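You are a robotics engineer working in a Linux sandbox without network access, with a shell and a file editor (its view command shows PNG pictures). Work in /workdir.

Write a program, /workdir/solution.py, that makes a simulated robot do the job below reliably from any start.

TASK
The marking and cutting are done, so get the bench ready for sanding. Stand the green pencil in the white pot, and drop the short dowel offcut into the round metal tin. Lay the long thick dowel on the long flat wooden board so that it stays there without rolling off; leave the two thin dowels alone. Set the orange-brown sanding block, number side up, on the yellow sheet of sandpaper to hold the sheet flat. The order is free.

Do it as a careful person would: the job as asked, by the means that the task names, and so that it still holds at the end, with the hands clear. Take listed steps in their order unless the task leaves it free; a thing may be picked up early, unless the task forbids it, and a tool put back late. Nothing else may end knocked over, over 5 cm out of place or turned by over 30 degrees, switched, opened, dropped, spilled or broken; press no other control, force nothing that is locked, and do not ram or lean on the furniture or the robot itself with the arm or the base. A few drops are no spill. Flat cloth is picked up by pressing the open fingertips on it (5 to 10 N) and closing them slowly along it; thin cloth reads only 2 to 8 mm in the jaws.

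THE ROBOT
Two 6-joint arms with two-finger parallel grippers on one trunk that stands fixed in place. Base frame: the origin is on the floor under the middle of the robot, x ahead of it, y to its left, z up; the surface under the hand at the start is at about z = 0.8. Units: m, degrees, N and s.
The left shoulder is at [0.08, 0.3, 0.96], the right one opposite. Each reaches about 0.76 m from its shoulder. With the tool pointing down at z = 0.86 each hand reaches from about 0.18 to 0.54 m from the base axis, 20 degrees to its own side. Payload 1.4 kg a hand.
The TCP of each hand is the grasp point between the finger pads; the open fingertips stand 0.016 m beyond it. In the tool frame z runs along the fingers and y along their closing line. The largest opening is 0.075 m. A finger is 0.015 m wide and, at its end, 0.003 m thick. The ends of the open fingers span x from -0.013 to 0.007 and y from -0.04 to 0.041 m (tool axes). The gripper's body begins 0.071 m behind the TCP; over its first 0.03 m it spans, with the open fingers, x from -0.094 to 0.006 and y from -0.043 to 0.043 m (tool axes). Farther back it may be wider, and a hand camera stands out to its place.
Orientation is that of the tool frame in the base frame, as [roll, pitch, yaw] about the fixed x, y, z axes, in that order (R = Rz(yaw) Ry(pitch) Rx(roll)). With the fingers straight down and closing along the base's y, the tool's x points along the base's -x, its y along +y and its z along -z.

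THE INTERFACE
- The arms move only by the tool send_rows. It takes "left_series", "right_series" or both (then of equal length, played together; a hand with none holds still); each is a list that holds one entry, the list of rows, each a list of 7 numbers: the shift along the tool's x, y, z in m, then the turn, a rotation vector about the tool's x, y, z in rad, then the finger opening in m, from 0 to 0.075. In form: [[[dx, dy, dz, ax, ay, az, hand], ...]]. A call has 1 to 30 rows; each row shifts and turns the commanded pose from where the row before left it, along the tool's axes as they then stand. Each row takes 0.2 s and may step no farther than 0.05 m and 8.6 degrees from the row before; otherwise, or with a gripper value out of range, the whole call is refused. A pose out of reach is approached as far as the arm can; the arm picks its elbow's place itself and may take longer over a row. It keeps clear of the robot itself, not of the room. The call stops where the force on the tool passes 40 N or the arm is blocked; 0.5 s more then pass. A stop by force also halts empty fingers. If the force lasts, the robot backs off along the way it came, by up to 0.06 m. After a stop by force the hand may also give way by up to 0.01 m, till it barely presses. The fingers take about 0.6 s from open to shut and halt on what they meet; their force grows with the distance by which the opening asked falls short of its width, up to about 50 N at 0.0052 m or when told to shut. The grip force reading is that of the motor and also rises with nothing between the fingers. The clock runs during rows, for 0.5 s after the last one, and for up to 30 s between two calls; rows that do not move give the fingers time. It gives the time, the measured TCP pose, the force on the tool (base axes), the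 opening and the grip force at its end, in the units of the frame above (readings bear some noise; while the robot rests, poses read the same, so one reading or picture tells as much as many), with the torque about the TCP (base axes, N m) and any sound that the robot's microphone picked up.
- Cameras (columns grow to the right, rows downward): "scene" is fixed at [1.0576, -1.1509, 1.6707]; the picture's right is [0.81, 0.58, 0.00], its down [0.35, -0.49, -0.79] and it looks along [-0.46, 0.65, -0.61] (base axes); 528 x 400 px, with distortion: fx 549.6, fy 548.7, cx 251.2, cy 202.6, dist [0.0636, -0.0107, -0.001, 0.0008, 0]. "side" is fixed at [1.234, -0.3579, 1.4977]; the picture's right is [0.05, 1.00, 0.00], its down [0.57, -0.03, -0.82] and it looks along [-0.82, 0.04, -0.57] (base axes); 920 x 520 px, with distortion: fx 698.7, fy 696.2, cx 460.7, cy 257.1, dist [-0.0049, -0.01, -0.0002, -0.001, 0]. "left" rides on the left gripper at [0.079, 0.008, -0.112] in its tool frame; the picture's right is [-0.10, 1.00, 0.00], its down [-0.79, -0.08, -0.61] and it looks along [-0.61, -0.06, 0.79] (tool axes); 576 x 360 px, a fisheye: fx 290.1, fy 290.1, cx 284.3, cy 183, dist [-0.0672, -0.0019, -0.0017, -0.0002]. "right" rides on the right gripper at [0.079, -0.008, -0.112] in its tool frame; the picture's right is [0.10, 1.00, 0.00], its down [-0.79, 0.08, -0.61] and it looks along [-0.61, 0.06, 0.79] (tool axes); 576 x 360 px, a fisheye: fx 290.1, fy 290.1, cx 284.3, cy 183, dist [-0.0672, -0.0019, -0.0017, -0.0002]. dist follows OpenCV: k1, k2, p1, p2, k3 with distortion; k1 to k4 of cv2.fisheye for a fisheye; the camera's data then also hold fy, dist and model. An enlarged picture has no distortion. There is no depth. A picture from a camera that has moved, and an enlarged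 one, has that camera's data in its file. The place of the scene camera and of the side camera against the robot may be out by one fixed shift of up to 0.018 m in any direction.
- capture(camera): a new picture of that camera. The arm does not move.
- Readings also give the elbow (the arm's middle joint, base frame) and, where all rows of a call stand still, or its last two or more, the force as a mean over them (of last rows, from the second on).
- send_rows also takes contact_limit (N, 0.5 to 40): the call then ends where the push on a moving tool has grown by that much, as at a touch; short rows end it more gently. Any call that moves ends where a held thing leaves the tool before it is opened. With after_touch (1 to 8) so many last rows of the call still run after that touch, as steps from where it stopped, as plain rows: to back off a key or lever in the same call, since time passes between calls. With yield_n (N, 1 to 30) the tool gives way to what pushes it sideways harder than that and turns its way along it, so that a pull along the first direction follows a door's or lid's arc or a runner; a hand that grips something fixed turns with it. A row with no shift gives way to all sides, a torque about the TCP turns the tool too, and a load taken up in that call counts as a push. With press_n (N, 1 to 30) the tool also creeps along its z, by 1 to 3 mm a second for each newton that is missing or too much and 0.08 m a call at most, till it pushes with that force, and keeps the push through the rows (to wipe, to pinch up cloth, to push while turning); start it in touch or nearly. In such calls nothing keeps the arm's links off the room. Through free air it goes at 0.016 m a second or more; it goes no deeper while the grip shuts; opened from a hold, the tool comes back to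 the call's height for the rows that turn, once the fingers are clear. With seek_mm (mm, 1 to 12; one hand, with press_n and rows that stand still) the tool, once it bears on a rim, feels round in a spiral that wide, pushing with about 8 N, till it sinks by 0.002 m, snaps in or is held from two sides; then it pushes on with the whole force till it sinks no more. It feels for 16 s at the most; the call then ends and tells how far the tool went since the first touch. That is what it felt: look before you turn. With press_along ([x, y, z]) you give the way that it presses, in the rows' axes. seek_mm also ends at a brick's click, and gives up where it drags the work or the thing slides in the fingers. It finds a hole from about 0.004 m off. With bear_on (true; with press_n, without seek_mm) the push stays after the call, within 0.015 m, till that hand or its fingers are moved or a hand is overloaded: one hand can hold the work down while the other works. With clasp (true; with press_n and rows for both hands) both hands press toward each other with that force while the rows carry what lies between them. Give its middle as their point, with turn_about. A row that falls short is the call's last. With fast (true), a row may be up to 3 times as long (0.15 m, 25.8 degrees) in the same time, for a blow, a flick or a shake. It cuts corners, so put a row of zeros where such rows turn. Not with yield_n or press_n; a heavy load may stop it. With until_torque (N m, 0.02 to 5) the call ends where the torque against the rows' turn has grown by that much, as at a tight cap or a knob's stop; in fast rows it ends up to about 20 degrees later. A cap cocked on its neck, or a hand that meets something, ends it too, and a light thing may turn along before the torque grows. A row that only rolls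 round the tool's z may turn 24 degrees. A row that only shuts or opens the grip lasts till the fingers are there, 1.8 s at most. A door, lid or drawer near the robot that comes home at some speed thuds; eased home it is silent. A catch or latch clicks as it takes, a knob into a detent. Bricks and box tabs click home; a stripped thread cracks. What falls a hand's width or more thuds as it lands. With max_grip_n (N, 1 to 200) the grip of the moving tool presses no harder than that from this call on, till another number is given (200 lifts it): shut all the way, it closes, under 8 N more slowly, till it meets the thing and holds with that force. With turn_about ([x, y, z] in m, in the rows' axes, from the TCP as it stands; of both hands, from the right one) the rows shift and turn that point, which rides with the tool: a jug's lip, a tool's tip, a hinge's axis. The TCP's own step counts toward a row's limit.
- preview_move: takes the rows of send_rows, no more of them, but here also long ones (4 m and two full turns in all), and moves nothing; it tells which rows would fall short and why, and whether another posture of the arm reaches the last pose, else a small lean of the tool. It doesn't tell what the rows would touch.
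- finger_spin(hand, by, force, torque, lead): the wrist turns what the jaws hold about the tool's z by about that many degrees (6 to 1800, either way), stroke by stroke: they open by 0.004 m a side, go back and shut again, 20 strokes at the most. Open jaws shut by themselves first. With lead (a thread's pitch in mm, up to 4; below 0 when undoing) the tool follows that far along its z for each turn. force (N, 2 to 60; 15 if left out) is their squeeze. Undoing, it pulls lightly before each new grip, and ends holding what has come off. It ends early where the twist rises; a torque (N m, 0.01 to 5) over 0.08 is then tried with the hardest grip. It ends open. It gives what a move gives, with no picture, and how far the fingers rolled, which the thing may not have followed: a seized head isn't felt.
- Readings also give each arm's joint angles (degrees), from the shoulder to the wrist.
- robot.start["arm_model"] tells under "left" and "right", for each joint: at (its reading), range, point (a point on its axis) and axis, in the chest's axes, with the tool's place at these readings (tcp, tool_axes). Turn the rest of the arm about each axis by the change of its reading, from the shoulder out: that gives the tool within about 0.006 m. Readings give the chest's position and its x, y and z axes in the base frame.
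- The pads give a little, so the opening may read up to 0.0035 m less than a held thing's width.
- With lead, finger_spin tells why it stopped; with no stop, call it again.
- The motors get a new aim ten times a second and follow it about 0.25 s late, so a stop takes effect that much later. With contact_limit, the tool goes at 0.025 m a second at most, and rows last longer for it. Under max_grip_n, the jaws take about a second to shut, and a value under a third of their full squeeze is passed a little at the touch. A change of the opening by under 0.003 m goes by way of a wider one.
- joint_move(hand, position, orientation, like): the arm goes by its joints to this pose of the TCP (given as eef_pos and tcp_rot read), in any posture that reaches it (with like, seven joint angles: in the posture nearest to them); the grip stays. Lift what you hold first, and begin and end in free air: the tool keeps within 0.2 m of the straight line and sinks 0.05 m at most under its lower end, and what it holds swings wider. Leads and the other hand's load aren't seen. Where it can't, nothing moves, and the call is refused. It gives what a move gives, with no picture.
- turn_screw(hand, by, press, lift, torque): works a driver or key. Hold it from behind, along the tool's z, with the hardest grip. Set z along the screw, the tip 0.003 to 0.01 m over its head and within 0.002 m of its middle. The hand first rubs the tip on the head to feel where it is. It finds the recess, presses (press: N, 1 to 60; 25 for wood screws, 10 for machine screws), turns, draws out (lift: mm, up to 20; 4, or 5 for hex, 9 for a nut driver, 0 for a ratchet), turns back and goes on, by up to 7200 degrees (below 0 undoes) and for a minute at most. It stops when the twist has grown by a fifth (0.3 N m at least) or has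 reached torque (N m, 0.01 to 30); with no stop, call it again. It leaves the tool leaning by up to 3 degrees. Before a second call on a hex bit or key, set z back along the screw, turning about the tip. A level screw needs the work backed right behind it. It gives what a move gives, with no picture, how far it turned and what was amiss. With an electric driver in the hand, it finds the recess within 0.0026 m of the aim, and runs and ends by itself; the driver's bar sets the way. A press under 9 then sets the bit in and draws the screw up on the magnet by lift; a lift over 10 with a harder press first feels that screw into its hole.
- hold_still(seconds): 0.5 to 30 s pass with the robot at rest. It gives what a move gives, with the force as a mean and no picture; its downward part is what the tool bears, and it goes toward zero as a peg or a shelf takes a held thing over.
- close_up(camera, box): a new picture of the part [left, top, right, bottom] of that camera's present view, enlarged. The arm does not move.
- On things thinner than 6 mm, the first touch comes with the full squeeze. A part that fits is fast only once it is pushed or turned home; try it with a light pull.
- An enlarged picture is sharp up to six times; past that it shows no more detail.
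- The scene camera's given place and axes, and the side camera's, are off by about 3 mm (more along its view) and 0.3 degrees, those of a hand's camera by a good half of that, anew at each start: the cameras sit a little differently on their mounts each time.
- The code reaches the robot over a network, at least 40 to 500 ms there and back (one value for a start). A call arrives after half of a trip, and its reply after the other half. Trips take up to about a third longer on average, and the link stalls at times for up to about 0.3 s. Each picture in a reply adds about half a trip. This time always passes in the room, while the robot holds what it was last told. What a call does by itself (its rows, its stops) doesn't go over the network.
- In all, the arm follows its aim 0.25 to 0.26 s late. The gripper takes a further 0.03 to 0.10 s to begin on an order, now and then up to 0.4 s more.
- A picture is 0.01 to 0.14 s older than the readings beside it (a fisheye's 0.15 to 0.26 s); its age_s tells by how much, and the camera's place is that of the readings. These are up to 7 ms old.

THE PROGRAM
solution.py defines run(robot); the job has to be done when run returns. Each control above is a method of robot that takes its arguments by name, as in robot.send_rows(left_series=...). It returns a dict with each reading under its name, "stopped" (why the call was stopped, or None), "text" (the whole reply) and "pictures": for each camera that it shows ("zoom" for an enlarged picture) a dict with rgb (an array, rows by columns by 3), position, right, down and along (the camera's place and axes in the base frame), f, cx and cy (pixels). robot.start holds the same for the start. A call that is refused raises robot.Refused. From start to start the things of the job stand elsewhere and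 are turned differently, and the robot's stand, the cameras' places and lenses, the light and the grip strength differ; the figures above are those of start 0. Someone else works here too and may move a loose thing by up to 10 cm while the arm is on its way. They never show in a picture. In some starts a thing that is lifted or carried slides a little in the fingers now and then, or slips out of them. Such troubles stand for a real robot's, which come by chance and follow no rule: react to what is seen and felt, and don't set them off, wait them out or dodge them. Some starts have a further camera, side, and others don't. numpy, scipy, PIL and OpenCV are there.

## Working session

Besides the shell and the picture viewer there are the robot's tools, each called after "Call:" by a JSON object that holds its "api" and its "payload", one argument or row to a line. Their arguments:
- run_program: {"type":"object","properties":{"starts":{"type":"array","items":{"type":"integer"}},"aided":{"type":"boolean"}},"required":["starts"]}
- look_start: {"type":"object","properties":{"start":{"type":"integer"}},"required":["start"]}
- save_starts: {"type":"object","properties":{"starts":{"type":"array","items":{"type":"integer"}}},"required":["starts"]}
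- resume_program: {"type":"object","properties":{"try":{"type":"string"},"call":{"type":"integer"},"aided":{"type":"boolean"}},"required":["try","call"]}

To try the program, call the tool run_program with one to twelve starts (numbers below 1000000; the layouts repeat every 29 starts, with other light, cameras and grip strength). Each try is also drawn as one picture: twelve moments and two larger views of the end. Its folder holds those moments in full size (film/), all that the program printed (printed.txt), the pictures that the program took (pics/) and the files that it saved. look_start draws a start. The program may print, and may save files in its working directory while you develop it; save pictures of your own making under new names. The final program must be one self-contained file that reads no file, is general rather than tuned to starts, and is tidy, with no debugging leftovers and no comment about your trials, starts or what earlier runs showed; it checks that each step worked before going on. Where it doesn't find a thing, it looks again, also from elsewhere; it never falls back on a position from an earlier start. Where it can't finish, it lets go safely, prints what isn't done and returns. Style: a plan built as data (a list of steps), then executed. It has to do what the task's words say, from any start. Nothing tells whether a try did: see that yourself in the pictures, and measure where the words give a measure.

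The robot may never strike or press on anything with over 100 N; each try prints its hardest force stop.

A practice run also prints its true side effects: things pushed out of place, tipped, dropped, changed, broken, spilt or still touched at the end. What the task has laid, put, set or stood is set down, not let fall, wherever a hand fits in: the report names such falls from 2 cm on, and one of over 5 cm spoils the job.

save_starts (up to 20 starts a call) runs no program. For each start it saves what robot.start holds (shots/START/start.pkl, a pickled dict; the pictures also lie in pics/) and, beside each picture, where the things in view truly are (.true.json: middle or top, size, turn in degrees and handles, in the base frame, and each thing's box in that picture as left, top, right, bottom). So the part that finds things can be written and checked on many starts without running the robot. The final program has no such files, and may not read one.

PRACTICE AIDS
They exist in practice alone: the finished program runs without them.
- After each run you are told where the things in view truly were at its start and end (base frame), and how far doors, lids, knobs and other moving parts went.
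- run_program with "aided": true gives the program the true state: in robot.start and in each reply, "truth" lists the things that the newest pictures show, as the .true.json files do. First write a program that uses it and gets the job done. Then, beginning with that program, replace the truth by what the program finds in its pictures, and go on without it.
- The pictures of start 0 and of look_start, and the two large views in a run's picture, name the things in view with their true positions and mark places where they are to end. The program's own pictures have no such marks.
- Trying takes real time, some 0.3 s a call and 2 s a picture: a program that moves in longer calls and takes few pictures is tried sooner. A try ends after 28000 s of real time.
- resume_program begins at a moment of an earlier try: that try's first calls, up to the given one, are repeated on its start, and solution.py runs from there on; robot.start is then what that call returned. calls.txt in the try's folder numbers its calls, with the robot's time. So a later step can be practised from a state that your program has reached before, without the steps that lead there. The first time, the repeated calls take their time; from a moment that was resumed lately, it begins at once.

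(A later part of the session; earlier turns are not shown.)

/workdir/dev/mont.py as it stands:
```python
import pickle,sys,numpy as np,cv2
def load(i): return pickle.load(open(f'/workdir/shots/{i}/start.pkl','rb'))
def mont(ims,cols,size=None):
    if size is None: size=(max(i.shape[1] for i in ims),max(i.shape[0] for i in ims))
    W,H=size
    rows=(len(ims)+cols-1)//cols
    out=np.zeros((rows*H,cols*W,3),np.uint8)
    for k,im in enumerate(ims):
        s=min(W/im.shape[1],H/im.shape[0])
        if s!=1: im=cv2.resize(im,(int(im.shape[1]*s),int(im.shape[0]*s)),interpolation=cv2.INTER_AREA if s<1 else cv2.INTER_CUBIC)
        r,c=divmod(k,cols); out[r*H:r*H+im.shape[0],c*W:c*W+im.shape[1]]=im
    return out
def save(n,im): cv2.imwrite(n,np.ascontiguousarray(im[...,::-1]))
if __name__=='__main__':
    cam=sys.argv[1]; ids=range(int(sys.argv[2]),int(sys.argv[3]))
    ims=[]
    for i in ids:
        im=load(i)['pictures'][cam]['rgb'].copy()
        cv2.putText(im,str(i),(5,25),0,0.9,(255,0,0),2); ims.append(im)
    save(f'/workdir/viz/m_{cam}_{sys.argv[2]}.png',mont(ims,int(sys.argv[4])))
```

Call:
{"api": "run_program", "payload": {
  "starts": [356,357,358,359,360,361,362,363,364,365,366,367]
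}}

```text
start 356: the program ran to its end; ended at 346 s after 170 calls; force stops 0; side effects: none; picture: runs/044_start356/film.png
truly, at the start (base frame, m): pencil middle [0.51, -0.346, 0.804], turned -74.0 degrees; pen pot middle [0.648, -0.613, 0.85], turned 61.0 degrees; dowel end middle [0.661, -0.405, 0.815], turned 97.0 degrees; scrap tin middle [0.616, -0.257, 0.835], turned -21.0 degrees; thick four-spot dowel middle [0.45, -0.33, 0.816], turned 90.0 degrees; backer board top top [0.331, -0.332, 0.838], turned 93.0 degrees; coarse sanding block middle [0.582, 0.129, 0.816], turned 102.0 degrees; sandpaper sheet middle [0.57, -0.11, 0.8], its own corners [[0.649, -0.154, 0.8], [0.629, -0.041, 0.8], [0.491, -0.065, 0.8], [0.511, -0.179, 0.8]], 100% lying open; tape measure middle [0.34, 0.32, 0.833], turned 110.0 degrees; sander switch middle [0.451, 0.507, 0.887], slid to 0.0 (shut 0.0, open 0.016); palm sander middle [0.415, 0.524, 0.867], turned 164.0 degrees; battery pack middle [0.339, 0.568, 0.885], turned 162.0 degrees; cordless drill middle [0.399, -0.858, 0.936], turned -62.0 degrees; fine sanding block middle [0.7, 0.33, 0.816], turned 82.0 degrees; battery pack middle [0.398, -0.856, 0.823], turned -62.0 degrees; drill direction switch middle [0.401, -0.85, 0.962], slid to 0.006 (shut -0.006, open 0.006)
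truly, at the end (base frame, m): pencil middle [0.633, -0.604, 0.882], turned -20.0 degrees; pen pot middle [0.648, -0.613, 0.85], turned 61.0 degrees; dowel end middle [0.611, -0.253, 0.819], turned 100.0 degrees; scrap tin middle [0.616, -0.257, 0.835], turned -21.0 degrees; thick four-spot dowel middle [0.331, -0.334, 0.854], turned 93.0 degrees; backer board top top [0.331, -0.332, 0.838], turned 93.0 degrees; coarse sanding block middle [0.569, -0.11, 0.816], turned 169.0 degrees; sandpaper sheet middle [0.569, -0.109, 0.8], its own corners [[0.648, -0.154, 0.8], [0.628, -0.041, 0.8], [0.49, -0.065, 0.8], [0.51, -0.178, 0.8]], 100% lying open; tape measure middle [0.34, 0.32, 0.833], turned 110.0 degrees; backer board middle [0.331, -0.332, 0.819], turned 93.0 degrees; sander switch middle [0.451, 0.507, 0.887], slid to 0.0 (shut 0.0, open 0.016); battery pack middle [0.339, 0.568, 0.885], turned 162.0 degrees; palm sander middle [0.415, 0.524, 0.867], turned 164.0 degrees
truly, parts that move: sander switch slides from 0 (shut) to 16 (open) mm: 0 at the start, 0 to 0 on the way, 0 at the end; drill direction switch slides from -6 (shut) to 6 (open) mm: 6 at the start, 6 to 6 on the way, 6 at the end; spare bar clamp release lever turns from 0 (shut) to 22 (open) degrees: -0 at the start, -0 to -0 on the way, -0 at the end; spare bar clamp trigger turns from 0 (shut) to 24 (open) degrees: -0 at the start, -0 to -0 on the way, -0 at the end; spare bar clamp sliding jaw slides from 0 (shut) to 155 (open) mm: 35 at the start, 35 to 35 on the way, 35 at the end
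The bench is ready for sanding.

start 357: the program ran to its end; ended at 594 s after 298 calls; force stops 0; side effects: none; picture: runs/044_start357/film.png
truly, at the start (base frame, m): pencil middle [0.457, -0.264, 0.804], turned 76.0 degrees; pen pot middle [0.528, -0.622, 0.85], turned 133.0 degrees; dowel end middle [0.636, -0.506, 0.815], turned -145.0 degrees; scrap tin middle [0.586, -0.388, 0.835], turned -111.0 degrees; thick four-spot dowel middle [0.4, -0.33, 0.816], turned 90.0 degrees; backer board top top [0.281, -0.332, 0.838], turned 93.0 degrees; coarse sanding block middle [0.532, 0.08, 0.816], turned 26.0 degrees; sandpaper sheet middle [0.52, -0.11, 0.8], its own corners [[0.599, -0.154, 0.8], [0.579, -0.041, 0.8], [0.441, -0.065, 0.8], [0.461, -0.179, 0.8]], 100% lying open; tape measure middle [0.29, 0.32, 0.833], turned 110.0 degrees; backer board middle [0.281, -0.332, 0.819], turned 93.0 degrees; sander switch middle [0.401, 0.507, 0.887], slid to 0.0 (shut 0.0, open 0.016); palm sander middle [0.365, 0.524, 0.867], turned 164.0 degrees; fine sanding block middle [0.65, 0.33, 0.816], turned 82.0 degrees; battery pack middle [0.289, 0.568, 0.885], turned 162.0 degrees; thin dowel middle [0.697, -0.24, 0.808], turned 90.0 degrees; thin dowel middle [0.736, -0.27, 0.808], turned 90.0 degrees
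truly, at the end (base frame, m): pencil middle [0.514, -0.644, 0.89], turned -134.0 degrees; pen pot middle [0.528, -0.622, 0.85], turned 133.0 degrees; dowel end middle [0.636, -0.506, 0.815], turned -145.0 degrees; scrap tin middle [0.587, -0.389, 0.835], turned -111.0 degrees; thick four-spot dowel middle [0.362, -0.087, 0.816], turned 114.0 degrees; backer board top top [0.279, -0.332, 0.838], turned 94.0 degrees; coarse sanding block middle [0.541, -0.114, 0.816], turned 27.0 degrees; sandpaper sheet middle [0.544, -0.116, 0.8], its own corners [[0.62, -0.164, 0.8], [0.606, -0.05, 0.8], [0.467, -0.067, 0.801], [0.481, -0.181, 0.8]], 100% lying open; tape measure middle [0.29, 0.32, 0.833], turned 110.0 degrees; backer board middle [0.279, -0.332, 0.819], turned 94.0 degrees; sander switch middle [0.401, 0.507, 0.887], slid to 0.0 (shut 0.0, open 0.016); palm sander middle [0.365, 0.524, 0.867], turned 164.0 degrees; battery pack middle [0.289, 0.568, 0.885], turned 162.0 degrees; fine sanding block middle [0.65, 0.33, 0.816], turned 82.0 degrees
truly, parts that move: sander switch slides from 0 (shut) to 16 (open) mm: 0 at the start, 0 to 0 on the way, 0 at the end; drill direction switch slides from -6 (shut) to 6 (open) mm: 6 at the start, 6 to 6 on the way, 6 at the end; drill trigger slides from 0 (shut) to 10 (open) mm: -0 at the start, -0 to -0 on the way, -0 at the end; drill speed switch slides from 0 (shut) to 14 (open) mm: 0 at the start, 0 to 0 on the way, 0 at the end; drill chuck turns from 0 (shut) to 360 (open) degrees: 0 at the start, 0 to 0 on the way, 0 at the end; spare bar clamp release lever turns from 0 (shut) to 22 (open) degrees: -0 at the start, -0 to -0 on the way, -0 at the end; spare bar clamp trigger turns from 0 (shut) to 24 (open)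 degrees: -0 at the start, -0 to -0 on the way, -0 at the end
While trying to lay the thick dowel on the board: the dowel cannot be gripped where it is
While trying to lay the thick dowel on the board: the dowel cannot be gripped where it is
While trying to lay the thick dowel on the board: the dowel cannot be gripped where it is
While trying to lay the thick dowel on the board: the dowel cannot be gripped where it is
While trying to lay the thick dowel on the board: the dowel cannot be gripped where it is
While trying to lay the thick dowel on the board: the dowel cannot be gripped where it is
While trying to drop the offcut into the tin: the offcut cannot be gripped where it is
While trying to drop the offcut into the tin: the offcut cannot be gripped where it is
While trying to drop the offcut into the tin: the offcut cannot be gripped where it is
While trying to lay the thick dowel on the board: the dowel cannot be gripped where it is
While trying to lay the thick dowel on the board: the dowel cannot be gripped where it is
While trying to lay the thick dowel on the board: the dowel cannot be gripped where it is
While trying to drop the offcut into the tin: the offcut cannot be gripped where it is
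While trying to drop the offcut into the tin: the offcut cannot be gripped where it is
While trying to drop the offcut into the tin: the offcut cannot be gripped where it is
Not done: lay the thick dowel on the board; drop the offcut into the tin

start 358: the program ran to its end; ended at 381 s after 204 calls; force stops 0; side effects: none; picture: runs/044_start358/film.png
truly, at the start (base frame, m): pencil middle [0.536, -0.406, 0.804], turned 81.0 degrees; pen pot middle [0.602, -0.611, 0.85], turned 47.0 degrees; dowel end middle [0.635, -0.515, 0.815], turned -63.0 degrees; scrap tin middle [0.631, -0.3, 0.835], turned 73.0 degrees; thick four-spot dowel middle [0.45, -0.38, 0.816], turned 90.0 degrees; backer board top top [0.331, -0.382, 0.838], turned 93.0 degrees; coarse sanding block middle [0.564, -0.007, 0.816], turned -18.0 degrees; sandpaper sheet middle [0.57, -0.16, 0.8], its own corners [[0.649, -0.204, 0.8], [0.629, -0.091, 0.8], [0.491, -0.115, 0.8], [0.511, -0.229, 0.8]], 100% lying open; tape measure middle [0.34, 0.27, 0.833], turned 110.0 degrees; sander switch middle [0.451, 0.457, 0.887], slid to 0.0 (shut 0.0, open 0.016); palm sander middle [0.415, 0.474, 0.867], turned 164.0 degrees; battery pack middle [0.339, 0.518, 0.885], turned 162.0 degrees; backer board middle [0.331, -0.382, 0.819], turned 93.0 degrees; fine sanding block middle [0.7, 0.28, 0.816], turned 82.0 degrees; cordless drill middle [0.399, -0.908, 0.936], turned -62.0 degrees; battery pack middle [0.398, -0.906, 0.823], turned -62.0 degrees
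truly, at the end (base frame, m): pencil middle [0.591, -0.597, 0.882], turned -61.0 degrees; pen pot middle [0.602, -0.611, 0.85], turned 47.0 degrees; dowel end middle [0.625, -0.302, 0.819], turned -38.0 degrees; scrap tin middle [0.631, -0.3, 0.835], turned 73.0 degrees; thick four-spot dowel middle [0.333, -0.383, 0.854], turned 93.0 degrees; backer board top top [0.331, -0.382, 0.838], turned 93.0 degrees; coarse sanding block middle [0.57, -0.16, 0.816], turned 10.0 degrees; sandpaper sheet middle [0.571, -0.16, 0.8], its own corners [[0.65, -0.204, 0.8], [0.631, -0.091, 0.8], [0.493, -0.115, 0.801], [0.512, -0.228, 0.8]], 100% lying open; tape measure middle [0.34, 0.27, 0.833], turned 110.0 degrees; backer board middle [0.331, -0.382, 0.819], turned 93.0 degrees; sander switch middle [0.451, 0.457, 0.887], slid to 0.0 (shut 0.0, open 0.016); battery pack middle [0.339, 0.518, 0.885], turned 162.0 degrees; palm sander middle [0.415, 0.474, 0.867], turned 164.0 degrees
truly, parts that move: sander switch slides from 0 (shut) to 16 (open) mm: 0 at the start, 0 to 0 on the way, 0 at the end; drill direction switch slides from -6 (shut) to 6 (open) mm: 6 at the start, 6 to 6 on the way, 6 at the end; drill speed switch slides from 0 (shut) to 14 (open) mm: 0 at the start, 0 to 0 on the way, 0 at the end; drill trigger slides from 0 (shut) to 10 (open) mm: -0 at the start, -0 to -0 on the way, -0 at the end; spare bar clamp release lever turns from 0 (shut) to 22 (open) degrees: -0 at the start, -0 to -0 on the way, -0 at the end
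While trying to set the sanding block on the sandpaper: the block slipped out of the fingers
The bench is ready for sanding.

start 359: the program ran to its end; ended at 369 s after 202 calls; force stops 0; side effects: none; picture: runs/044_start359/film.png
truly, at the start (base frame, m): pencil middle [0.592, -0.512, 0.804], turned 3.0 degrees; pen pot middle [0.637, -0.647, 0.85], turned 115.0 degrees; dowel end middle [0.543, -0.434, 0.815], turned -131.0 degrees; scrap tin middle [0.648, -0.328, 0.835], turned 84.0 degrees; thick four-spot dowel middle [0.433, -0.406, 0.816], turned 91.0 degrees; backer board top top [0.331, -0.382, 0.838], turned 93.0 degrees; coarse sanding block middle [0.578, 0.034, 0.816], turned 52.0 degrees; sandpaper sheet middle [0.57, -0.16, 0.8], its own corners [[0.649, -0.204, 0.8], [0.629, -0.091, 0.8], [0.491, -0.115, 0.8], [0.511, -0.229, 0.8]], 100% lying open; tape measure middle [0.34, 0.27, 0.833], turned 110.0 degrees; sander switch middle [0.451, 0.457, 0.887], slid to 0.0 (shut 0.0, open 0.016); palm sander middle [0.415, 0.474, 0.867], turned 164.0 degrees; battery pack middle [0.339, 0.518, 0.885], turned 162.0 degrees; backer board middle [0.331, -0.382, 0.819], turned 93.0 degrees; fine sanding block middle [0.7, 0.28, 0.816], turned 82.0 degrees; cordless drill middle [0.399, -0.908, 0.936], turned -62.0 degrees; battery pack middle [0.398, -0.906, 0.823], turned -62.0 degrees
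truly, at the end (base frame, m): pencil middle [0.619, -0.65, 0.882], turned 4.0 degrees; pen pot middle [0.637, -0.647, 0.85], turned 115.0 degrees; dowel end middle [0.655, -0.333, 0.819], turned -179.0 degrees; scrap tin middle [0.648, -0.328, 0.835], turned 84.0 degrees; thick four-spot dowel middle [0.332, -0.381, 0.854], turned 93.0 degrees; backer board top top [0.331, -0.382, 0.838], turned 93.0 degrees; coarse sanding block middle [0.581, -0.159, 0.816], turned 7.0 degrees; sandpaper sheet middle [0.584, -0.16, 0.8], its own corners [[0.665, -0.201, 0.8], [0.64, -0.089, 0.8], [0.503, -0.118, 0.8], [0.528, -0.231, 0.8]], 100% lying open; tape measure middle [0.34, 0.27, 0.833], turned 110.0 degrees; backer board middle [0.331, -0.382, 0.819], turned 93.0 degrees; sander switch middle [0.451, 0.457, 0.887], slid to 0.0 (shut 0.0, open 0.016); battery pack middle [0.339, 0.518, 0.885], turned 162.0 degrees; palm sander middle [0.415, 0.474, 0.867], turned 164.0 degrees
truly, parts that move: sander switch slides from 0 (shut) to 16 (open) mm: 0 at the start, 0 to 0 on the way, 0 at the end; drill direction switch slides from -6 (shut) to 6 (open) mm: 6 at the start, 6 to 6 on the way, 6 at the end; drill speed switch slides from 0 (shut) to 14 (open) mm: 0 at the start, 0 to 0 on the way, 0 at the end; drill chuck turns from 0 (shut) to 360 (open) degrees: 0 at the start, 0 to 0 on the way, 0 at the end; drill trigger slides from 0 (shut) to 10 (open) mm: -0 at the start, -0 to -0 on the way, -0 at the end; spare bar clamp release lever turns from 0 (shut) to 22 (open) degrees: -0 at the start, -0 to -0 on the way, -0 at the end
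While trying to set the sanding block on the sandpaper: the block slipped out of the fingers
The bench is ready for sanding.

start 360: the program ran to its end; ended at 319 s after 183 calls; force stops 0; side effects: none; picture: runs/044_start360/film.png
truly, at the start (base frame, m): pencil middle [0.461, -0.38, 0.804], turned -90.0 degrees; pen pot middle [0.519, -0.536, 0.85], turned 63.0 degrees; dowel end middle [0.619, -0.417, 0.815], turned 76.0 degrees; scrap tin middle [0.602, -0.314, 0.835], turned 65.0 degrees; thick four-spot dowel middle [0.395, -0.305, 0.816], turned -90.0 degrees; backer board top top [0.281, -0.382, 0.838], turned 93.0 degrees; coarse sanding block middle [0.569, 0.058, 0.816], turned -150.0 degrees; sandpaper sheet middle [0.52, -0.16, 0.8], its own corners [[0.599, -0.204, 0.8], [0.579, -0.091, 0.8], [0.441, -0.115, 0.8], [0.461, -0.229, 0.8]], 100% lying open; tape measure middle [0.29, 0.27, 0.833], turned 110.0 degrees; sander switch middle [0.401, 0.457, 0.887], slid to 0.0 (shut 0.0, open 0.016); backer board middle [0.281, -0.382, 0.819], turned 93.0 degrees; palm sander middle [0.365, 0.474, 0.867], turned 164.0 degrees; battery pack middle [0.289, 0.518, 0.885], turned 162.0 degrees; fine sanding block middle [0.65, 0.28, 0.816], turned 82.0 degrees; thin dowel middle [0.697, -0.29, 0.808], turned 90.0 degrees; thin dowel middle [0.736, -0.32, 0.808], turned 90.0 degrees
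truly, at the end (base frame, m): pencil middle [0.529, -0.52, 0.883], turned 50.0 degrees; pen pot middle [0.519, -0.536, 0.85], turned 63.0 degrees; dowel end middle [0.525, -0.329, 0.819], turned 78.0 degrees; scrap tin middle [0.54, -0.324, 0.835], turned 68.0 degrees; thick four-spot dowel middle [0.282, -0.381, 0.854], turned -87.0 degrees; backer board top top [0.281, -0.382, 0.838], turned 93.0 degrees; coarse sanding block middle [0.518, -0.161, 0.816], turned -169.0 degrees; sandpaper sheet middle [0.52, -0.16, 0.8], its own corners [[0.599, -0.205, 0.8], [0.579, -0.091, 0.8], [0.441, -0.116, 0.801], [0.461, -0.229, 0.8]], 100% lying open; tape measure middle [0.29, 0.27, 0.833], turned 110.0 degrees; sander switch middle [0.401, 0.457, 0.887], slid to 0.0 (shut 0.0, open 0.016); backer board middle [0.281, -0.382, 0.819], turned 93.0 degrees; palm sander middle [0.365, 0.474, 0.867], turned 164.0 degrees; fine sanding block middle [0.65, 0.28, 0.816], turned 82.0 degrees
truly, parts that move: sander switch slides from 0 (shut) to 16 (open) mm: 0 at the start, 0 to 0 on the way, 0 at the end; drill direction switch slides from -6 (shut) to 6 (open) mm: 6 at the start, 6 to 6 on the way, 6 at the end
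The bench is ready for sanding.

start 361: the program ran to its end; ended at 363 s after 183 calls; force stops 0; side effects: none; picture: runs/044_start361/film.png
truly, at the start (base frame, m): pencil middle [0.625, -0.399, 0.804], turned 178.0 degrees; pen pot middle [0.557, -0.606, 0.85], turned 57.0 degrees; dowel end middle [0.601, -0.457, 0.815], turned 34.0 degrees; scrap tin middle [0.632, -0.298, 0.835], turned -98.0 degrees; thick four-spot dowel middle [0.45, -0.38, 0.816], turned 90.0 degrees; backer board top top [0.331, -0.382, 0.838], turned 93.0 degrees; coarse sanding block middle [0.566, 0.094, 0.816], turned 31.0 degrees; sandpaper sheet middle [0.57, -0.16, 0.8], its own corners [[0.649, -0.204, 0.8], [0.629, -0.091, 0.8], [0.491, -0.115, 0.8], [0.511, -0.229, 0.8]], 100% lying open; tape measure middle [0.34, 0.27, 0.833], turned 110.0 degrees; sander switch middle [0.451, 0.457, 0.887], slid to 0.0 (shut 0.0, open 0.016); palm sander middle [0.415, 0.474, 0.867], turned 164.0 degrees; battery pack middle [0.339, 0.518, 0.885], turned 162.0 degrees; backer board middle [0.331, -0.382, 0.819], turned 93.0 degrees; fine sanding block middle [0.7, 0.28, 0.816], turned 82.0 degrees; cordless drill middle [0.399, -0.908, 0.936], turned -62.0 degrees; battery pack middle [0.398, -0.906, 0.823], turned -62.0 degrees
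truly, at the end (base frame, m): pencil middle [0.56, -0.588, 0.883], turned 83.0 degrees; pen pot middle [0.557, -0.606, 0.85], turned 57.0 degrees; dowel end middle [0.64, -0.298, 0.819], turned 61.0 degrees; scrap tin middle [0.632, -0.298, 0.835], turned -98.0 degrees; thick four-spot dowel middle [0.333, -0.382, 0.854], turned 93.0 degrees; backer board top top [0.331, -0.382, 0.838], turned 93.0 degrees; coarse sanding block middle [0.571, -0.161, 0.816], turned 10.0 degrees; sandpaper sheet middle [0.57, -0.16, 0.8], its own corners [[0.649, -0.204, 0.8], [0.629, -0.091, 0.8], [0.491, -0.115, 0.801], [0.511, -0.229, 0.8]], 100% lying open; tape measure middle [0.34, 0.27, 0.833], turned 110.0 degrees; backer board middle [0.331, -0.382, 0.819], turned 93.0 degrees; sander switch middle [0.451, 0.457, 0.887], slid to 0.0 (shut 0.0, open 0.016); battery pack middle [0.339, 0.518, 0.885], turned 162.0 degrees; palm sander middle [0.415, 0.474, 0.867], turned 164.0 degrees
truly, parts that move: sander switch slides from 0 (shut) to 16 (open) mm: 0 at the start, 0 to 0 on the way, 0 at the end; drill direction switch slides from -6 (shut) to 6 (open) mm: 6 at the start, 6 to 6 on the way, 6 at the end; drill trigger slides from 0 (shut) to 10 (open) mm: -0 at the start, -0 to -0 on the way, -0 at the end
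The bench is ready for sanding.

start 362: the program ran to its end; ended at 309 s after 177 calls; force stops 0; side effects: none; picture: runs/044_start362/film.png
truly, at the start (base frame, m): pencil middle [0.47, -0.36, 0.804], turned 90.0 degrees; pen pot middle [0.512, -0.566, 0.85], turned -136.0 degrees; dowel end middle [0.525, -0.43, 0.815], turned 0.0 degrees; scrap tin middle [0.567, -0.325, 0.835], turned 74.0 degrees; thick four-spot dowel middle [0.4, -0.33, 0.816], turned 90.0 degrees; backer board top top [0.281, -0.332, 0.838], turned 93.0 degrees; coarse sanding block middle [0.511, 0.041, 0.816], turned 148.0 degrees; sandpaper sheet middle [0.52, -0.11, 0.8], its own corners [[0.599, -0.154, 0.8], [0.579, -0.041, 0.8], [0.441, -0.065, 0.8], [0.461, -0.179, 0.8]], 100% lying open; tape measure middle [0.29, 0.32, 0.833], turned 110.0 degrees; sander switch middle [0.401, 0.507, 0.887], slid to 0.0 (shut 0.0, open 0.016); palm sander middle [0.365, 0.524, 0.867], turned 164.0 degrees; fine sanding block middle [0.65, 0.33, 0.816], turned 82.0 degrees; cordless drill middle [0.349, -0.858, 0.936], turned -62.0 degrees; drill direction switch middle [0.351, -0.85, 0.962], slid to 0.006 (shut -0.006, open 0.006); battery pack middle [0.348, -0.856, 0.823], turned -62.0 degrees; drill trigger middle [0.356, -0.872, 0.95], slid to -0.0 (shut 0.0, open 0.01)
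truly, at the end (base frame, m): pencil middle [0.526, -0.577, 0.882], turned 145.0 degrees; pen pot middle [0.512, -0.566, 0.85], turned -136.0 degrees; dowel end middle [0.574, -0.351, 0.819], turned 37.0 degrees; scrap tin middle [0.567, -0.325, 0.835], turned 74.0 degrees; thick four-spot dowel middle [0.281, -0.333, 0.854], turned 93.0 degrees; backer board top top [0.281, -0.332, 0.838], turned 93.0 degrees; coarse sanding block middle [0.517, -0.11, 0.816], turned 180.0 degrees; sandpaper sheet middle [0.52, -0.11, 0.8], its own corners [[0.599, -0.154, 0.8], [0.579, -0.041, 0.8], [0.441, -0.065, 0.8], [0.461, -0.179, 0.8]], 100% lying open; tape measure middle [0.29, 0.32, 0.833], turned 110.0 degrees; backer board middle [0.281, -0.332, 0.819], turned 93.0 degrees; sander switch middle [0.401, 0.507, 0.887], slid to 0.0 (shut 0.0, open 0.016); palm sander middle [0.365, 0.524, 0.867], turned 164.0 degrees; fine sanding block middle [0.65, 0.33, 0.816], turned 82.0 degrees
truly, parts that move: sander switch slides from 0 (shut) to 16 (open) mm: 0 at the start, 0 to 0 on the way, 0 at the end; drill direction switch slides from -6 (shut) to 6 (open) mm: 6 at the start, 6 to 6 on the way, 6 at the end; drill trigger slides from 0 (shut) to 10 (open) mm: -0 at the start, -0 to -0 on the way, -0 at the end; drill speed switch slides from 0 (shut) to 14 (open) mm: 0 at the start, 0 to 0 on the way, 0 at the end; spare bar clamp release lever turns from 0 (shut) to 22 (open) degrees: -0 at the start, -0 to -0 on the way, -0 at the end
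The bench is ready for sanding.

start 363: the program ran to its end; ended at 379 s after 202 calls; force stops 0; side effects: none; picture: runs/044_start363/film.png
truly, at the start (base frame, m): pencil middle [0.471, -0.375, 0.804], turned 91.0 degrees; pen pot middle [0.521, -0.658, 0.85], turned 30.0 degrees; dowel end middle [0.559, -0.448, 0.815], turned -34.0 degrees; scrap tin middle [0.546, -0.329, 0.835], turned 178.0 degrees; thick four-spot dowel middle [0.388, -0.297, 0.816], turned -88.0 degrees; backer board top top [0.281, -0.382, 0.838], turned 93.0 degrees; coarse sanding block middle [0.513, 0.043, 0.816], turned -11.0 degrees; sandpaper sheet middle [0.52, -0.16, 0.8], its own corners [[0.599, -0.204, 0.8], [0.579, -0.091, 0.8], [0.441, -0.115, 0.8], [0.461, -0.229, 0.8]], 100% lying open; tape measure middle [0.29, 0.27, 0.833], turned 110.0 degrees; sander switch middle [0.401, 0.457, 0.887], slid to 0.0 (shut 0.0, open 0.016); backer board middle [0.281, -0.382, 0.819], turned 93.0 degrees; palm sander middle [0.365, 0.474, 0.867], turned 164.0 degrees; battery pack middle [0.289, 0.518, 0.885], turned 162.0 degrees; fine sanding block middle [0.65, 0.28, 0.816], turned 82.0 degrees; thin dowel middle [0.697, -0.29, 0.808], turned 90.0 degrees; thin dowel middle [0.736, -0.32, 0.808], turned 90.0 degrees
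truly, at the end (base frame, m): pencil middle [0.514, -0.641, 0.882], turned -76.0 degrees; pen pot middle [0.521, -0.658, 0.85], turned 30.0 degrees; dowel end middle [0.549, -0.329, 0.819], turned 49.0 degrees; scrap tin middle [0.546, -0.329, 0.835], turned 178.0 degrees; thick four-spot dowel middle [0.282, -0.38, 0.854], turned -87.0 degrees; backer board top top [0.281, -0.382, 0.838], turned 93.0 degrees; coarse sanding block middle [0.52, -0.16, 0.816], turned 10.0 degrees; sandpaper sheet middle [0.52, -0.16, 0.8], its own corners [[0.599, -0.204, 0.8], [0.579, -0.091, 0.8], [0.441, -0.115, 0.801], [0.461, -0.229, 0.8]], 100% lying open; tape measure middle [0.29, 0.27, 0.833], turned 110.0 degrees; sander switch middle [0.401, 0.457, 0.887], slid to 0.0 (shut 0.0, open 0.016); backer board middle [0.281, -0.382, 0.819], turned 93.0 degrees; palm sander middle [0.365, 0.474, 0.867], turned 164.0 degrees; battery pack middle [0.289, 0.518, 0.885], turned 162.0 degrees; fine sanding block middle [0.65, 0.28, 0.816], turned 82.0 degrees
truly, parts that move: sander switch slides from 0 (shut) to 16 (open) mm: 0 at the start, 0 to 0 on the way, 0 at the end; drill direction switch slides from -6 (shut) to 6 (open) mm: 6 at the start, 6 to 6 on the way, 6 at the end; drill speed switch slides from 0 (shut) to 14 (open) mm: 0 at the start, 0 to 0 on the way, 0 at the end; drill trigger slides from 0 (shut) to 10 (open) mm: -0 at the start, -0 to -0 on the way, -0 at the end; spare bar clamp release lever turns from 0 (shut) to 22 (open) degrees: -0 at the start, -0 to -0 on the way, -0 at the end
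While trying to lay the thick dowel on the board: the dowel slipped out of the fingers
While clearing the right hand: stopped in row 1 (right hand): the held thing left the tool; the commanded pose is now the measured one
The bench is ready for sanding.

start 364: the program ran to its end; ended at 366 s after 182 calls; force stops 0; side effects: none; picture: runs/044_start364/film.png
truly, at the start (base frame, m): pencil middle [0.512, -0.416, 0.804], turned -106.0 degrees; pen pot middle [0.622, -0.64, 0.85], turned -112.0 degrees; dowel end middle [0.683, -0.431, 0.815], turned 58.0 degrees; scrap tin middle [0.635, -0.307, 0.835], turned -127.0 degrees; thick four-spot dowel middle [0.45, -0.38, 0.816], turned 90.0 degrees; backer board top top [0.331, -0.382, 0.838], turned 93.0 degrees; coarse sanding block middle [0.488, 0.088, 0.816], turned -6.0 degrees; sandpaper sheet middle [0.57, -0.16, 0.8], its own corners [[0.649, -0.204, 0.8], [0.629, -0.091, 0.8], [0.491, -0.115, 0.8], [0.511, -0.229, 0.8]], 100% lying open; tape measure middle [0.34, 0.27, 0.833], turned 110.0 degrees; sander switch middle [0.451, 0.457, 0.887], slid to 0.0 (shut 0.0, open 0.016); palm sander middle [0.415, 0.474, 0.867], turned 164.0 degrees; battery pack middle [0.339, 0.518, 0.885], turned 162.0 degrees; backer board middle [0.331, -0.382, 0.819], turned 93.0 degrees; fine sanding block middle [0.7, 0.28, 0.816], turned 82.0 degrees; cordless drill middle [0.399, -0.908, 0.936], turned -62.0 degrees; battery pack middle [0.398, -0.906, 0.823], turned -62.0 degrees
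truly, at the end (base frame, m): pencil middle [0.619, -0.641, 0.895], turned 100.0 degrees; pen pot middle [0.622, -0.64, 0.85], turned -111.0 degrees; dowel end middle [0.609, -0.304, 0.82], turned 93.0 degrees; scrap tin middle [0.635, -0.307, 0.835], turned -127.0 degrees; thick four-spot dowel middle [0.332, -0.383, 0.854], turned 93.0 degrees; backer board top top [0.331, -0.382, 0.838], turned 93.0 degrees; coarse sanding block middle [0.567, -0.161, 0.816], turned 10.0 degrees; sandpaper sheet middle [0.57, -0.16, 0.8], its own corners [[0.649, -0.205, 0.8], [0.629, -0.091, 0.8], [0.491, -0.115, 0.801], [0.511, -0.229, 0.8]], 100% lying open; tape measure middle [0.34, 0.27, 0.833], turned 110.0 degrees; backer board middle [0.331, -0.382, 0.819], turned 93.0 degrees; sander switch middle [0.451, 0.457, 0.887], slid to 0.0 (shut 0.0, open 0.016); battery pack middle [0.339, 0.518, 0.885], turned 162.0 degrees; palm sander middle [0.415, 0.474, 0.867], turned 164.0 degrees
truly, parts that move: sander switch slides from 0 (shut) to 16 (open) mm: 0 at the start, 0 to 0 on the way, 0 at the end; drill direction switch slides from -6 (shut) to 6 (open) mm: 6 at the start, 6 to 6 on the way, 6 at the end; drill speed switch slides from 0 (shut) to 14 (open) mm: 0 at the start, 0 to 0 on the way, 0 at the end; drill trigger slides from 0 (shut) to 10 (open) mm: -0 at the start, -0 to -0 on the way, -0 at the end; spare bar clamp release lever turns from 0 (shut) to 22 (open) degrees: -0 at the start, -0 to -0 on the way, -0 at the end
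The bench is ready for sanding.

start 365: the program ran to its end; ended at 420 s after 215 calls; force stops 0; side effects: none; picture: runs/044_start365/film.png
truly, at the start (base frame, m): pencil middle [0.534, -0.419, 0.804], turned -176.0 degrees; pen pot middle [0.496, -0.589, 0.85], turned -26.0 degrees; dowel end middle [0.611, -0.523, 0.815], turned -107.0 degrees; scrap tin middle [0.528, -0.306, 0.835], turned -89.0 degrees; thick four-spot dowel middle [0.4, -0.33, 0.816], turned 90.0 degrees; backer board top top [0.281, -0.332, 0.838], turned 93.0 degrees; coarse sanding block middle [0.558, 0.153, 0.816], turned 48.0 degrees; sandpaper sheet middle [0.52, -0.11, 0.8], its own corners [[0.599, -0.154, 0.8], [0.579, -0.041, 0.8], [0.441, -0.065, 0.8], [0.461, -0.179, 0.8]], 100% lying open; tape measure middle [0.29, 0.32, 0.833], turned 110.0 degrees; sander switch middle [0.401, 0.507, 0.887], slid to 0.0 (shut 0.0, open 0.016); palm sander middle [0.365, 0.524, 0.867], turned 164.0 degrees; fine sanding block middle [0.65, 0.33, 0.816], turned 82.0 degrees; cordless drill middle [0.349, -0.858, 0.936], turned -62.0 degrees; battery pack middle [0.348, -0.856, 0.823], turned -62.0 degrees; drill direction switch middle [0.351, -0.85, 0.962], slid to 0.006 (shut -0.006, open 0.006); battery pack middle [0.289, 0.568, 0.885], turned 162.0 degrees
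truly, at the end (base frame, m): pencil middle [0.507, -0.574, 0.883], turned 56.0 degrees; pen pot middle [0.496, -0.589, 0.85], turned -26.0 degrees; dowel end middle [0.511, -0.315, 0.819], turned -58.0 degrees; scrap tin middle [0.528, -0.306, 0.835], turned -89.0 degrees; thick four-spot dowel middle [0.28, -0.324, 0.854], turned 93.0 degrees; backer board top top [0.281, -0.332, 0.838], turned 93.0 degrees; coarse sanding block middle [0.519, -0.11, 0.816], turned 10.0 degrees; sandpaper sheet middle [0.52, -0.11, 0.8], its own corners [[0.599, -0.155, 0.8], [0.579, -0.041, 0.8], [0.441, -0.065, 0.801], [0.461, -0.179, 0.8]], 100% lying open; tape measure middle [0.29, 0.32, 0.833], turned 110.0 degrees; backer board middle [0.281, -0.332, 0.819], turned 93.0 degrees; sander switch middle [0.401, 0.507, 0.887], slid to 0.0 (shut 0.0, open 0.016); palm sander middle [0.365, 0.524, 0.867], turned 164.0 degrees; battery pack middle [0.289, 0.568, 0.885], turned 162.0 degrees; fine sanding block middle [0.65, 0.33, 0.816], turned 82.0 degrees
truly, parts that move: sander switch slides from 0 (shut) to 16 (open) mm: 0 at the start, 0 to 0 on the way, 0 at the end; drill direction switch slides from -6 (shut) to 6 (open) mm: 6 at the start, 6 to 6 on the way, 6 at the end; drill trigger slides from 0 (shut) to 10 (open) mm: -0 at the start, -0 to -0 on the way, -0 at the end; spare bar clamp release lever turns from 0 (shut) to 22 (open) degrees: -0 at the start, -0 to -0 on the way, -0 at the end; drill speed switch slides from 0 (shut) to 14 (open) mm: 0 at the start, 0 to 0 on the way, 0 at the end
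While trying to set the sanding block on the sandpaper: the block slipped out of the fingers
The bench is ready for sanding.

start 366: the program ran to its end; ended at 510 s after 267 calls; force stops 0; side effects: none; picture: runs/044_start366/film.png
truly, at the start (base frame, m): pencil middle [0.529, -0.322, 0.804], turned -75.0 degrees; pen pot middle [0.551, -0.697, 0.85], turned -72.0 degrees; dowel end middle [0.685, -0.574, 0.815], turned 121.0 degrees; scrap tin middle [0.64, -0.316, 0.835], turned -4.0 degrees; thick four-spot dowel middle [0.45, -0.38, 0.816], turned 90.0 degrees; backer board top top [0.331, -0.382, 0.838], turned 93.0 degrees; coarse sanding block middle [0.629, 0.075, 0.816], turned -107.0 degrees; sandpaper sheet middle [0.57, -0.16, 0.8], its own corners [[0.649, -0.204, 0.8], [0.629, -0.091, 0.8], [0.491, -0.115, 0.8], [0.511, -0.229, 0.8]], 100% lying open; tape measure middle [0.34, 0.27, 0.833], turned 110.0 degrees; sander switch middle [0.451, 0.457, 0.887], slid to 0.0 (shut 0.0, open 0.016); palm sander middle [0.415, 0.474, 0.867], turned 164.0 degrees; battery pack middle [0.339, 0.518, 0.885], turned 162.0 degrees; backer board middle [0.331, -0.382, 0.819], turned 93.0 degrees; fine sanding block middle [0.7, 0.28, 0.816], turned 82.0 degrees; cordless drill middle [0.399, -0.908, 0.936], turned -62.0 degrees; battery pack middle [0.398, -0.906, 0.823], turned -62.0 degrees
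truly, at the end (base frame, m): pencil middle [0.567, -0.704, 0.883], turned 153.0 degrees; pen pot middle [0.551, -0.697, 0.85], turned -72.0 degrees; dowel end middle [0.614, -0.314, 0.819], turned 65.0 degrees; scrap tin middle [0.64, -0.316, 0.835], turned -5.0 degrees; thick four-spot dowel middle [0.33, -0.382, 0.854], turned 93.0 degrees; backer board top top [0.331, -0.382, 0.838], turned 93.0 degrees; coarse sanding block middle [0.569, -0.153, 0.816], turned -170.0 degrees; sandpaper sheet middle [0.57, -0.16, 0.8], its own corners [[0.649, -0.205, 0.8], [0.629, -0.091, 0.8], [0.491, -0.116, 0.8], [0.511, -0.229, 0.8]], 100% lying open; tape measure middle [0.34, 0.27, 0.833], turned 110.0 degrees; backer board middle [0.331, -0.382, 0.819], turned 93.0 degrees; sander switch middle [0.451, 0.457, 0.887], slid to 0.0 (shut 0.0, open 0.016); battery pack middle [0.339, 0.518, 0.885], turned 162.0 degrees; palm sander middle [0.415, 0.474, 0.867], turned 164.0 degrees
truly, parts that move: sander switch slides from 0 (shut) to 16 (open) mm: 0 at the start, 0 to 0 on the way, 0 at the end; drill direction switch slides from -6 (shut) to 6 (open) mm: 6 at the start, 6 to 6 on the way, 6 at the end; spare bar clamp release lever turns from 0 (shut) to 22 (open) degrees: -0 at the start, -0 to -0 on the way, -0 at the end; drill trigger slides from 0 (shut) to 10 (open) mm: -0 at the start, -0 to -0 on the way, -0 at the end; drill speed switch slides from 0 (shut) to 14 (open) mm: 0 at the start, 0 to 0 on the way, 0 at the end; drill chuck turns from 0 (shut) to 360 (open) degrees: 0 at the start, 0 to 0 on the way, 0 at the end
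While trying to set the sanding block on the sandpaper: the block slipped out of the fingers
While trying to stand the pencil in the pot: the pencil slipped out of the fingers
The bench is ready for sanding.

start 367: the program ran to its end; ended at 509 s after 280 calls; force stops 0; side effects: none; picture: runs/044_start367/film.png
truly, at the start (base frame, m): pencil middle [0.559, -0.421, 0.804], turned -150.0 degrees; pen pot middle [0.593, -0.705, 0.85], turned 149.0 degrees; dowel end middle [0.605, -0.514, 0.815], turned -144.0 degrees; scrap tin middle [0.594, -0.287, 0.835], turned 98.0 degrees; thick four-spot dowel middle [0.45, -0.38, 0.816], turned 90.0 degrees; backer board top top [0.331, -0.382, 0.838], turned 93.0 degrees; coarse sanding block middle [0.633, 0.005, 0.816], turned 56.0 degrees; sandpaper sheet middle [0.57, -0.16, 0.8], its own corners [[0.649, -0.204, 0.8], [0.629, -0.091, 0.8], [0.491, -0.115, 0.8], [0.511, -0.229, 0.8]], 100% lying open; tape measure middle [0.34, 0.27, 0.833], turned 110.0 degrees; sander switch middle [0.451, 0.457, 0.887], slid to 0.0 (shut 0.0, open 0.016); palm sander middle [0.415, 0.474, 0.867], turned 164.0 degrees; battery pack middle [0.339, 0.518, 0.885], turned 162.0 degrees; backer board middle [0.331, -0.382, 0.819], turned 93.0 degrees; fine sanding block middle [0.7, 0.28, 0.816], turned 82.0 degrees; cordless drill middle [0.399, -0.908, 0.936], turned -62.0 degrees; battery pack middle [0.398, -0.906, 0.823], turned -62.0 degrees
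truly, at the end (base frame, m): pencil middle [0.601, -0.722, 0.883], turned 133.0 degrees; pen pot middle [0.593, -0.705, 0.85], turned 149.0 degrees; dowel end middle [0.571, -0.275, 0.82], turned -112.0 degrees; scrap tin middle [0.594, -0.287, 0.835], turned 98.0 degrees; thick four-spot dowel middle [0.33, -0.381, 0.854], turned 93.0 degrees; backer board top top [0.331, -0.382, 0.838], turned 93.0 degrees; coarse sanding block middle [0.565, -0.161, 0.816], turned 11.0 degrees; sandpaper sheet middle [0.57, -0.16, 0.8], its own corners [[0.649, -0.204, 0.8], [0.629, -0.091, 0.8], [0.491, -0.115, 0.801], [0.511, -0.229, 0.8]], 100% lying open; tape measure middle [0.34, 0.27, 0.833], turned 110.0 degrees; backer board middle [0.331, -0.382, 0.819], turned 93.0 degrees; sander switch middle [0.451, 0.457, 0.887], slid to 0.0 (shut 0.0, open 0.016); battery pack middle [0.339, 0.518, 0.885], turned 162.0 degrees; palm sander middle [0.415, 0.474, 0.867], turned 164.0 degrees
truly, parts that move: sander switch slides from 0 (shut) to 16 (open) mm: 0 at the start, 0 to 0 on the way, 0 at the end; drill direction switch slides from -6 (shut) to 6 (open) mm: 6 at the start, 6 to 6 on the way, 6 at the end; drill speed switch slides from 0 (shut) to 14 (open) mm: 0 at the start, 0 to 0 on the way, 0 at the end; drill trigger slides from 0 (shut) to 10 (open) mm: -0 at the start, -0 to -0 on the way, -0 at the end; spare bar clamp release lever turns from 0 (shut) to 22 (open) degrees: -0 at the start, -0 to -0 on the way, -0 at the end; spare bar clamp trigger turns from 0 (shut) to 24 (open) degrees: -0 at the start, -0 to -0 on the way, -0 at the end
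While trying to stand the pencil in the pot: the pencil slipped out of the fingers
While trying to stand the pencil in the pot: the pencil slipped out of the fingers
The bench is ready for sanding.
```

View /workdir/runs/044_start357/film.png

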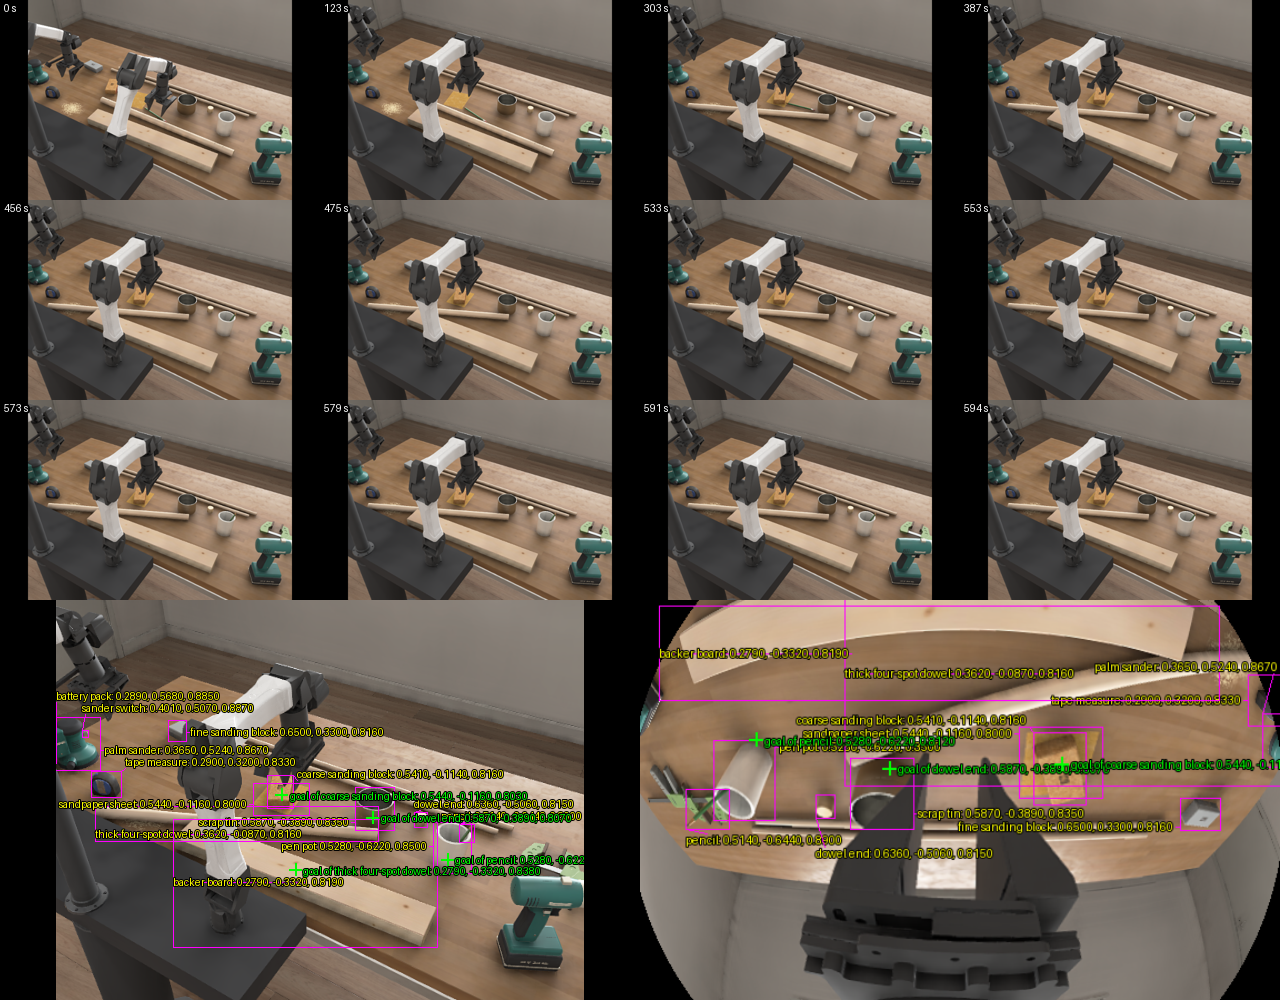

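```bash
cd /workdir; head -75 runs/044_start357/calls.txt | awk '{printf "%s:%s:%s ", $1,$2,substr($4,1,4)}'; echo; ls runs/044_start357/pics/*.png | head -50 | xargs -n1 basename | tr '\n' ' '; cat dev/pm.py; cat dev/lib.py
```

```text
1:1.8:send 2:3.8:send 3:5.5:send 4:7.5:send 5:7.6:capt 6:16.0:capt 7:26.1:send 8:26.2:capt 9:32.4:send 10:32.5:capt 11:38.2:send 12:39.8:send 13:39.9:capt 14:46.0:send 15:46.1:capt 16:51.4:send 17:51.5:capt 18:55.7:send 19:55.8:capt 20:60.4:hold 21:60.4:capt 22:65.3:hold 23:65.4:capt 24:68.0:capt 25:72.5:hold 26:72.5:capt 27:77.4:hold 28:77.5:capt 29:80.2:capt 30:84.8:hold 31:84.9:capt 32:89.9:hold 33:89.9:capt 34:92.9:capt 35:95.6:send 36:101.0:send 37:101.1:capt 38:105.0:send 39:105.0:capt 40:106.5:capt 41:108.7:send 42:109.7:send 43:109.7:capt 44:111.0:capt 45:111.7:capt 46:113.5:send 47:115.9:send 48:116.9:send 49:122.3:send 50:122.4:capt 51:123.1:capt 52:125.7:send 53:131.9:send 54:132.0:capt 55:136.1:send 56:136.1:capt 57:138.8:send 58:140.0:send 59:140.1:capt 60:141.7:send 61:143.1:send 62:144.3:send 63:146.0:send 64:147.0:send 65:148.8:send 66:148.9:capt 67:151.8:send 68:158.1:send 69:158.2:capt 70:160.1:capt 71:162.4:send 72:164.3:send 73:165.7:send 74:165.8:capt 75:168.9:send 
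000_left.png 000_right.png 000_scene.png 000_side.png 006_scene.png 007_side.png 011_left.png 014_left.png 018_right.png 021_right.png 024_right.png 026_scene.png 028_scene.png 030_scene.png 031_scene.png 033_scene.png 035_scene.png 036_scene.png 038_scene.png 040_scene.png 041_scene.png 045_right.png 047_right.png 048_scene.png 051_right.png 052_scene.png 053_side.png 059_scene.png 060_scene.png 064_right.png 066_right.png 070_right.png 078_right.png 082_right.png 083_scene.png 087_right.png 094_right.png 097_scene.png 098_side.png 099_scene.png 100_side.png 102_right.png 103_scene.png 108_right.png 111_right.png 113_right.png 124_right.png 127_right.png 128_scene.png 129_right.png # montage of a run's own pictures: pm.py RUN "name name" cols width
import sys,cv2,numpy as np,glob
run=glob.glob(f'/workdir/runs/{sys.argv[1]}')[0]; cols,wd=int(sys.argv[3]),int(sys.argv[4]); ims=[]
for n in sys.argv[2].split():
    im=cv2.imread(glob.glob(f'{run}/pics/{n}_*.png')[0]); s=min(wd/im.shape[1],wd*.66/im.shape[0]); im=cv2.resize(im,None,fx=s,fy=s,interpolation=cv2.INTER_CUBIC)
    c=np.zeros((int(wd*.66)+1,wd,3),np.uint8); c[:im.shape[0],:im.shape[1]]=im[:c.shape[0],:wd]; cv2.putText(c,n,(5,22),0,.7,(0,255,255),2); ims.append(c)
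while len(ims)%cols: ims.append(ims[0]*0)
cv2.imwrite('/workdir/viz/a.png',np.vstack([np.hstack(ims[i:i+cols]) for i in range(0,len(ims),cols)]))
import sys,pickle,json,glob,time
sys.path.insert(0,'/workdir/dev')
for _f in sorted(glob.glob('/workdir/parts/[1-9]*.py')): exec(compile(open(_f).read(),_f,'exec'))
from mont import load,mont,save
np.set_printoptions(precision=1,suppress=True,linewidth=220)
NAMES={'pencil':'pencil','pen pot':'pot','dowel end':'offcut','scrap tin':'tin','thick four-spot dowel':'dowel','backer board':'board','coarse sanding block':'block','sandpaper sheet':'sheet','thin dowel':'thin dowel','fine sanding block':'grey block'}
def truthposes(T,out=None):
    out={} if out is None else out
    for t in T:
        if t['name']=='backer board top': t=dict(name='backer board',centre=[*t['top'][:2],.819],yaw=t['yaw'])
        n=NAMES.get(t['name'])
        if not n: continue
        y=t.get('yaw')
        if y is None: c=np.array(t['own_corners']); y=heading(c[0]-c[3])
        if n=='thin dowel' and n in out and abs(out[n].p[0]-t['centre'][0])>.01: n='other thin dowel'
        out[n]=flat_pose(*t['centre'],y)
    return out
def starttruth(i):
    out={}
    for c in ['scene','side','left','right']:
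        try: truthposes(json.load(open(f'/workdir/shots/{i%29}/pics/000_{c}.true.json'))['things'],out)
        except FileNotFoundError: pass
    return out
def feed(w,r):
    for h in HANDS:
        T=Pose(np.array(r[h+'_eef_pos'])-SHOULDER[h],Rotation.from_euler('xyz',r[h+'_tcp_rot'],degrees=True).as_matrix())
        w.joints[h]=joints_for(T); w.widths[h]=r[h+'_width']
def show(w,v,S=1,robot=True,label=''):
    im=cv2.resize(v.rgb,None,fx=S,fy=S,interpolation=cv2.INTER_CUBIC)
    def dots(uv,col,r=10):
        for q in (uv+.5)*S-.5: cv2.circle(im,tuple((q*16).astype(int)),r,col,-1,cv2.LINE_AA,4)
    for n in w.anchors:
        o=w.outline(v,n); off,cl=o.edges(3); g=(cl>.5)&(abs(off)<1.6); dots(o.pixels[g],(0,255,255)); dots(o.pixels[~g],(255,0,0))
    if robot:
        for s,P in v.robot_parts:
            X,sp,_=silhouette(s,P,v.pose.p); X=(X[:,None]+np.linspace(-.5,.5,12)[:,None]*sp[:,None]).reshape(-1,3); uv,ok=v.project(X); dots(uv[ok],(255,0,255),5)
    cv2.putText(im,label,(5,22),0,.7,(255,255,0),2)
    return im
def errs(w,T):
    names=[n for n in T if w.knows(n) and 'thin' not in n]
    if not names: return 'nothing'
    d={n:w.pose(n).p-T[n].p for n in names}; m=np.median(list(d.values()),0); o=f'off {m[:2]*1e3} '
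    for n in T:
        if not w.knows(n): o+=f'[{n} MISSING] '
        elif n in d:
            e=np.linalg.norm(d[n]-m)*1e3; y=(heading(w.pose(n).R[:,0])-heading(T[n].R[:,0])+90)%180-90 if len(KINDS[n].turns)>1 and n!='offcut' else 0
            o+=f'{n[:3]} {e:.0f}' +(f'/{y:.0f}' if abs(y)>2 else '')+('!!! ' if e>10 or abs(y)>5 else ' ')
    return o
def restore(run,call,apply=True):
    """World right after (or before) the look whose capture was call number `call`."""
    L=pickle.load(open(glob.glob('/workdir/runs/'+run+'*')[0]+'/log.pkl','rb'))
    for k,e in enumerate(L):
        if e[0]=='look' and e[1]['call']==call: break
    else: raise KeyError(call)
    st=pickle.loads(e[2]); w=World()
    w.mean,w.cov,an,w.joints,w.widths,w.bench_shades,w.inside,lo=st[:8]
    w.astray=st[8] if len(st)>8 else set()
    if len(st)>10: w.sightings={n:[[(Pose(p,R),m) for p,R,m in s] for s in S] for n,S in st[9].items()}
    w.anchors={n:Pose(*p) for n,p in an.items()}; w.loads={h:l and (l[0],Pose(l[1],l[2])) for h,l in lo.items()}
    cam=e[1]['camera']; pic=L[k-1][2]['pictures'][cam]
    v=w.observe(cam,pic,*e[1]['args']) if apply else None
    return w,v,pic,e[1],L[k-1][2]
```

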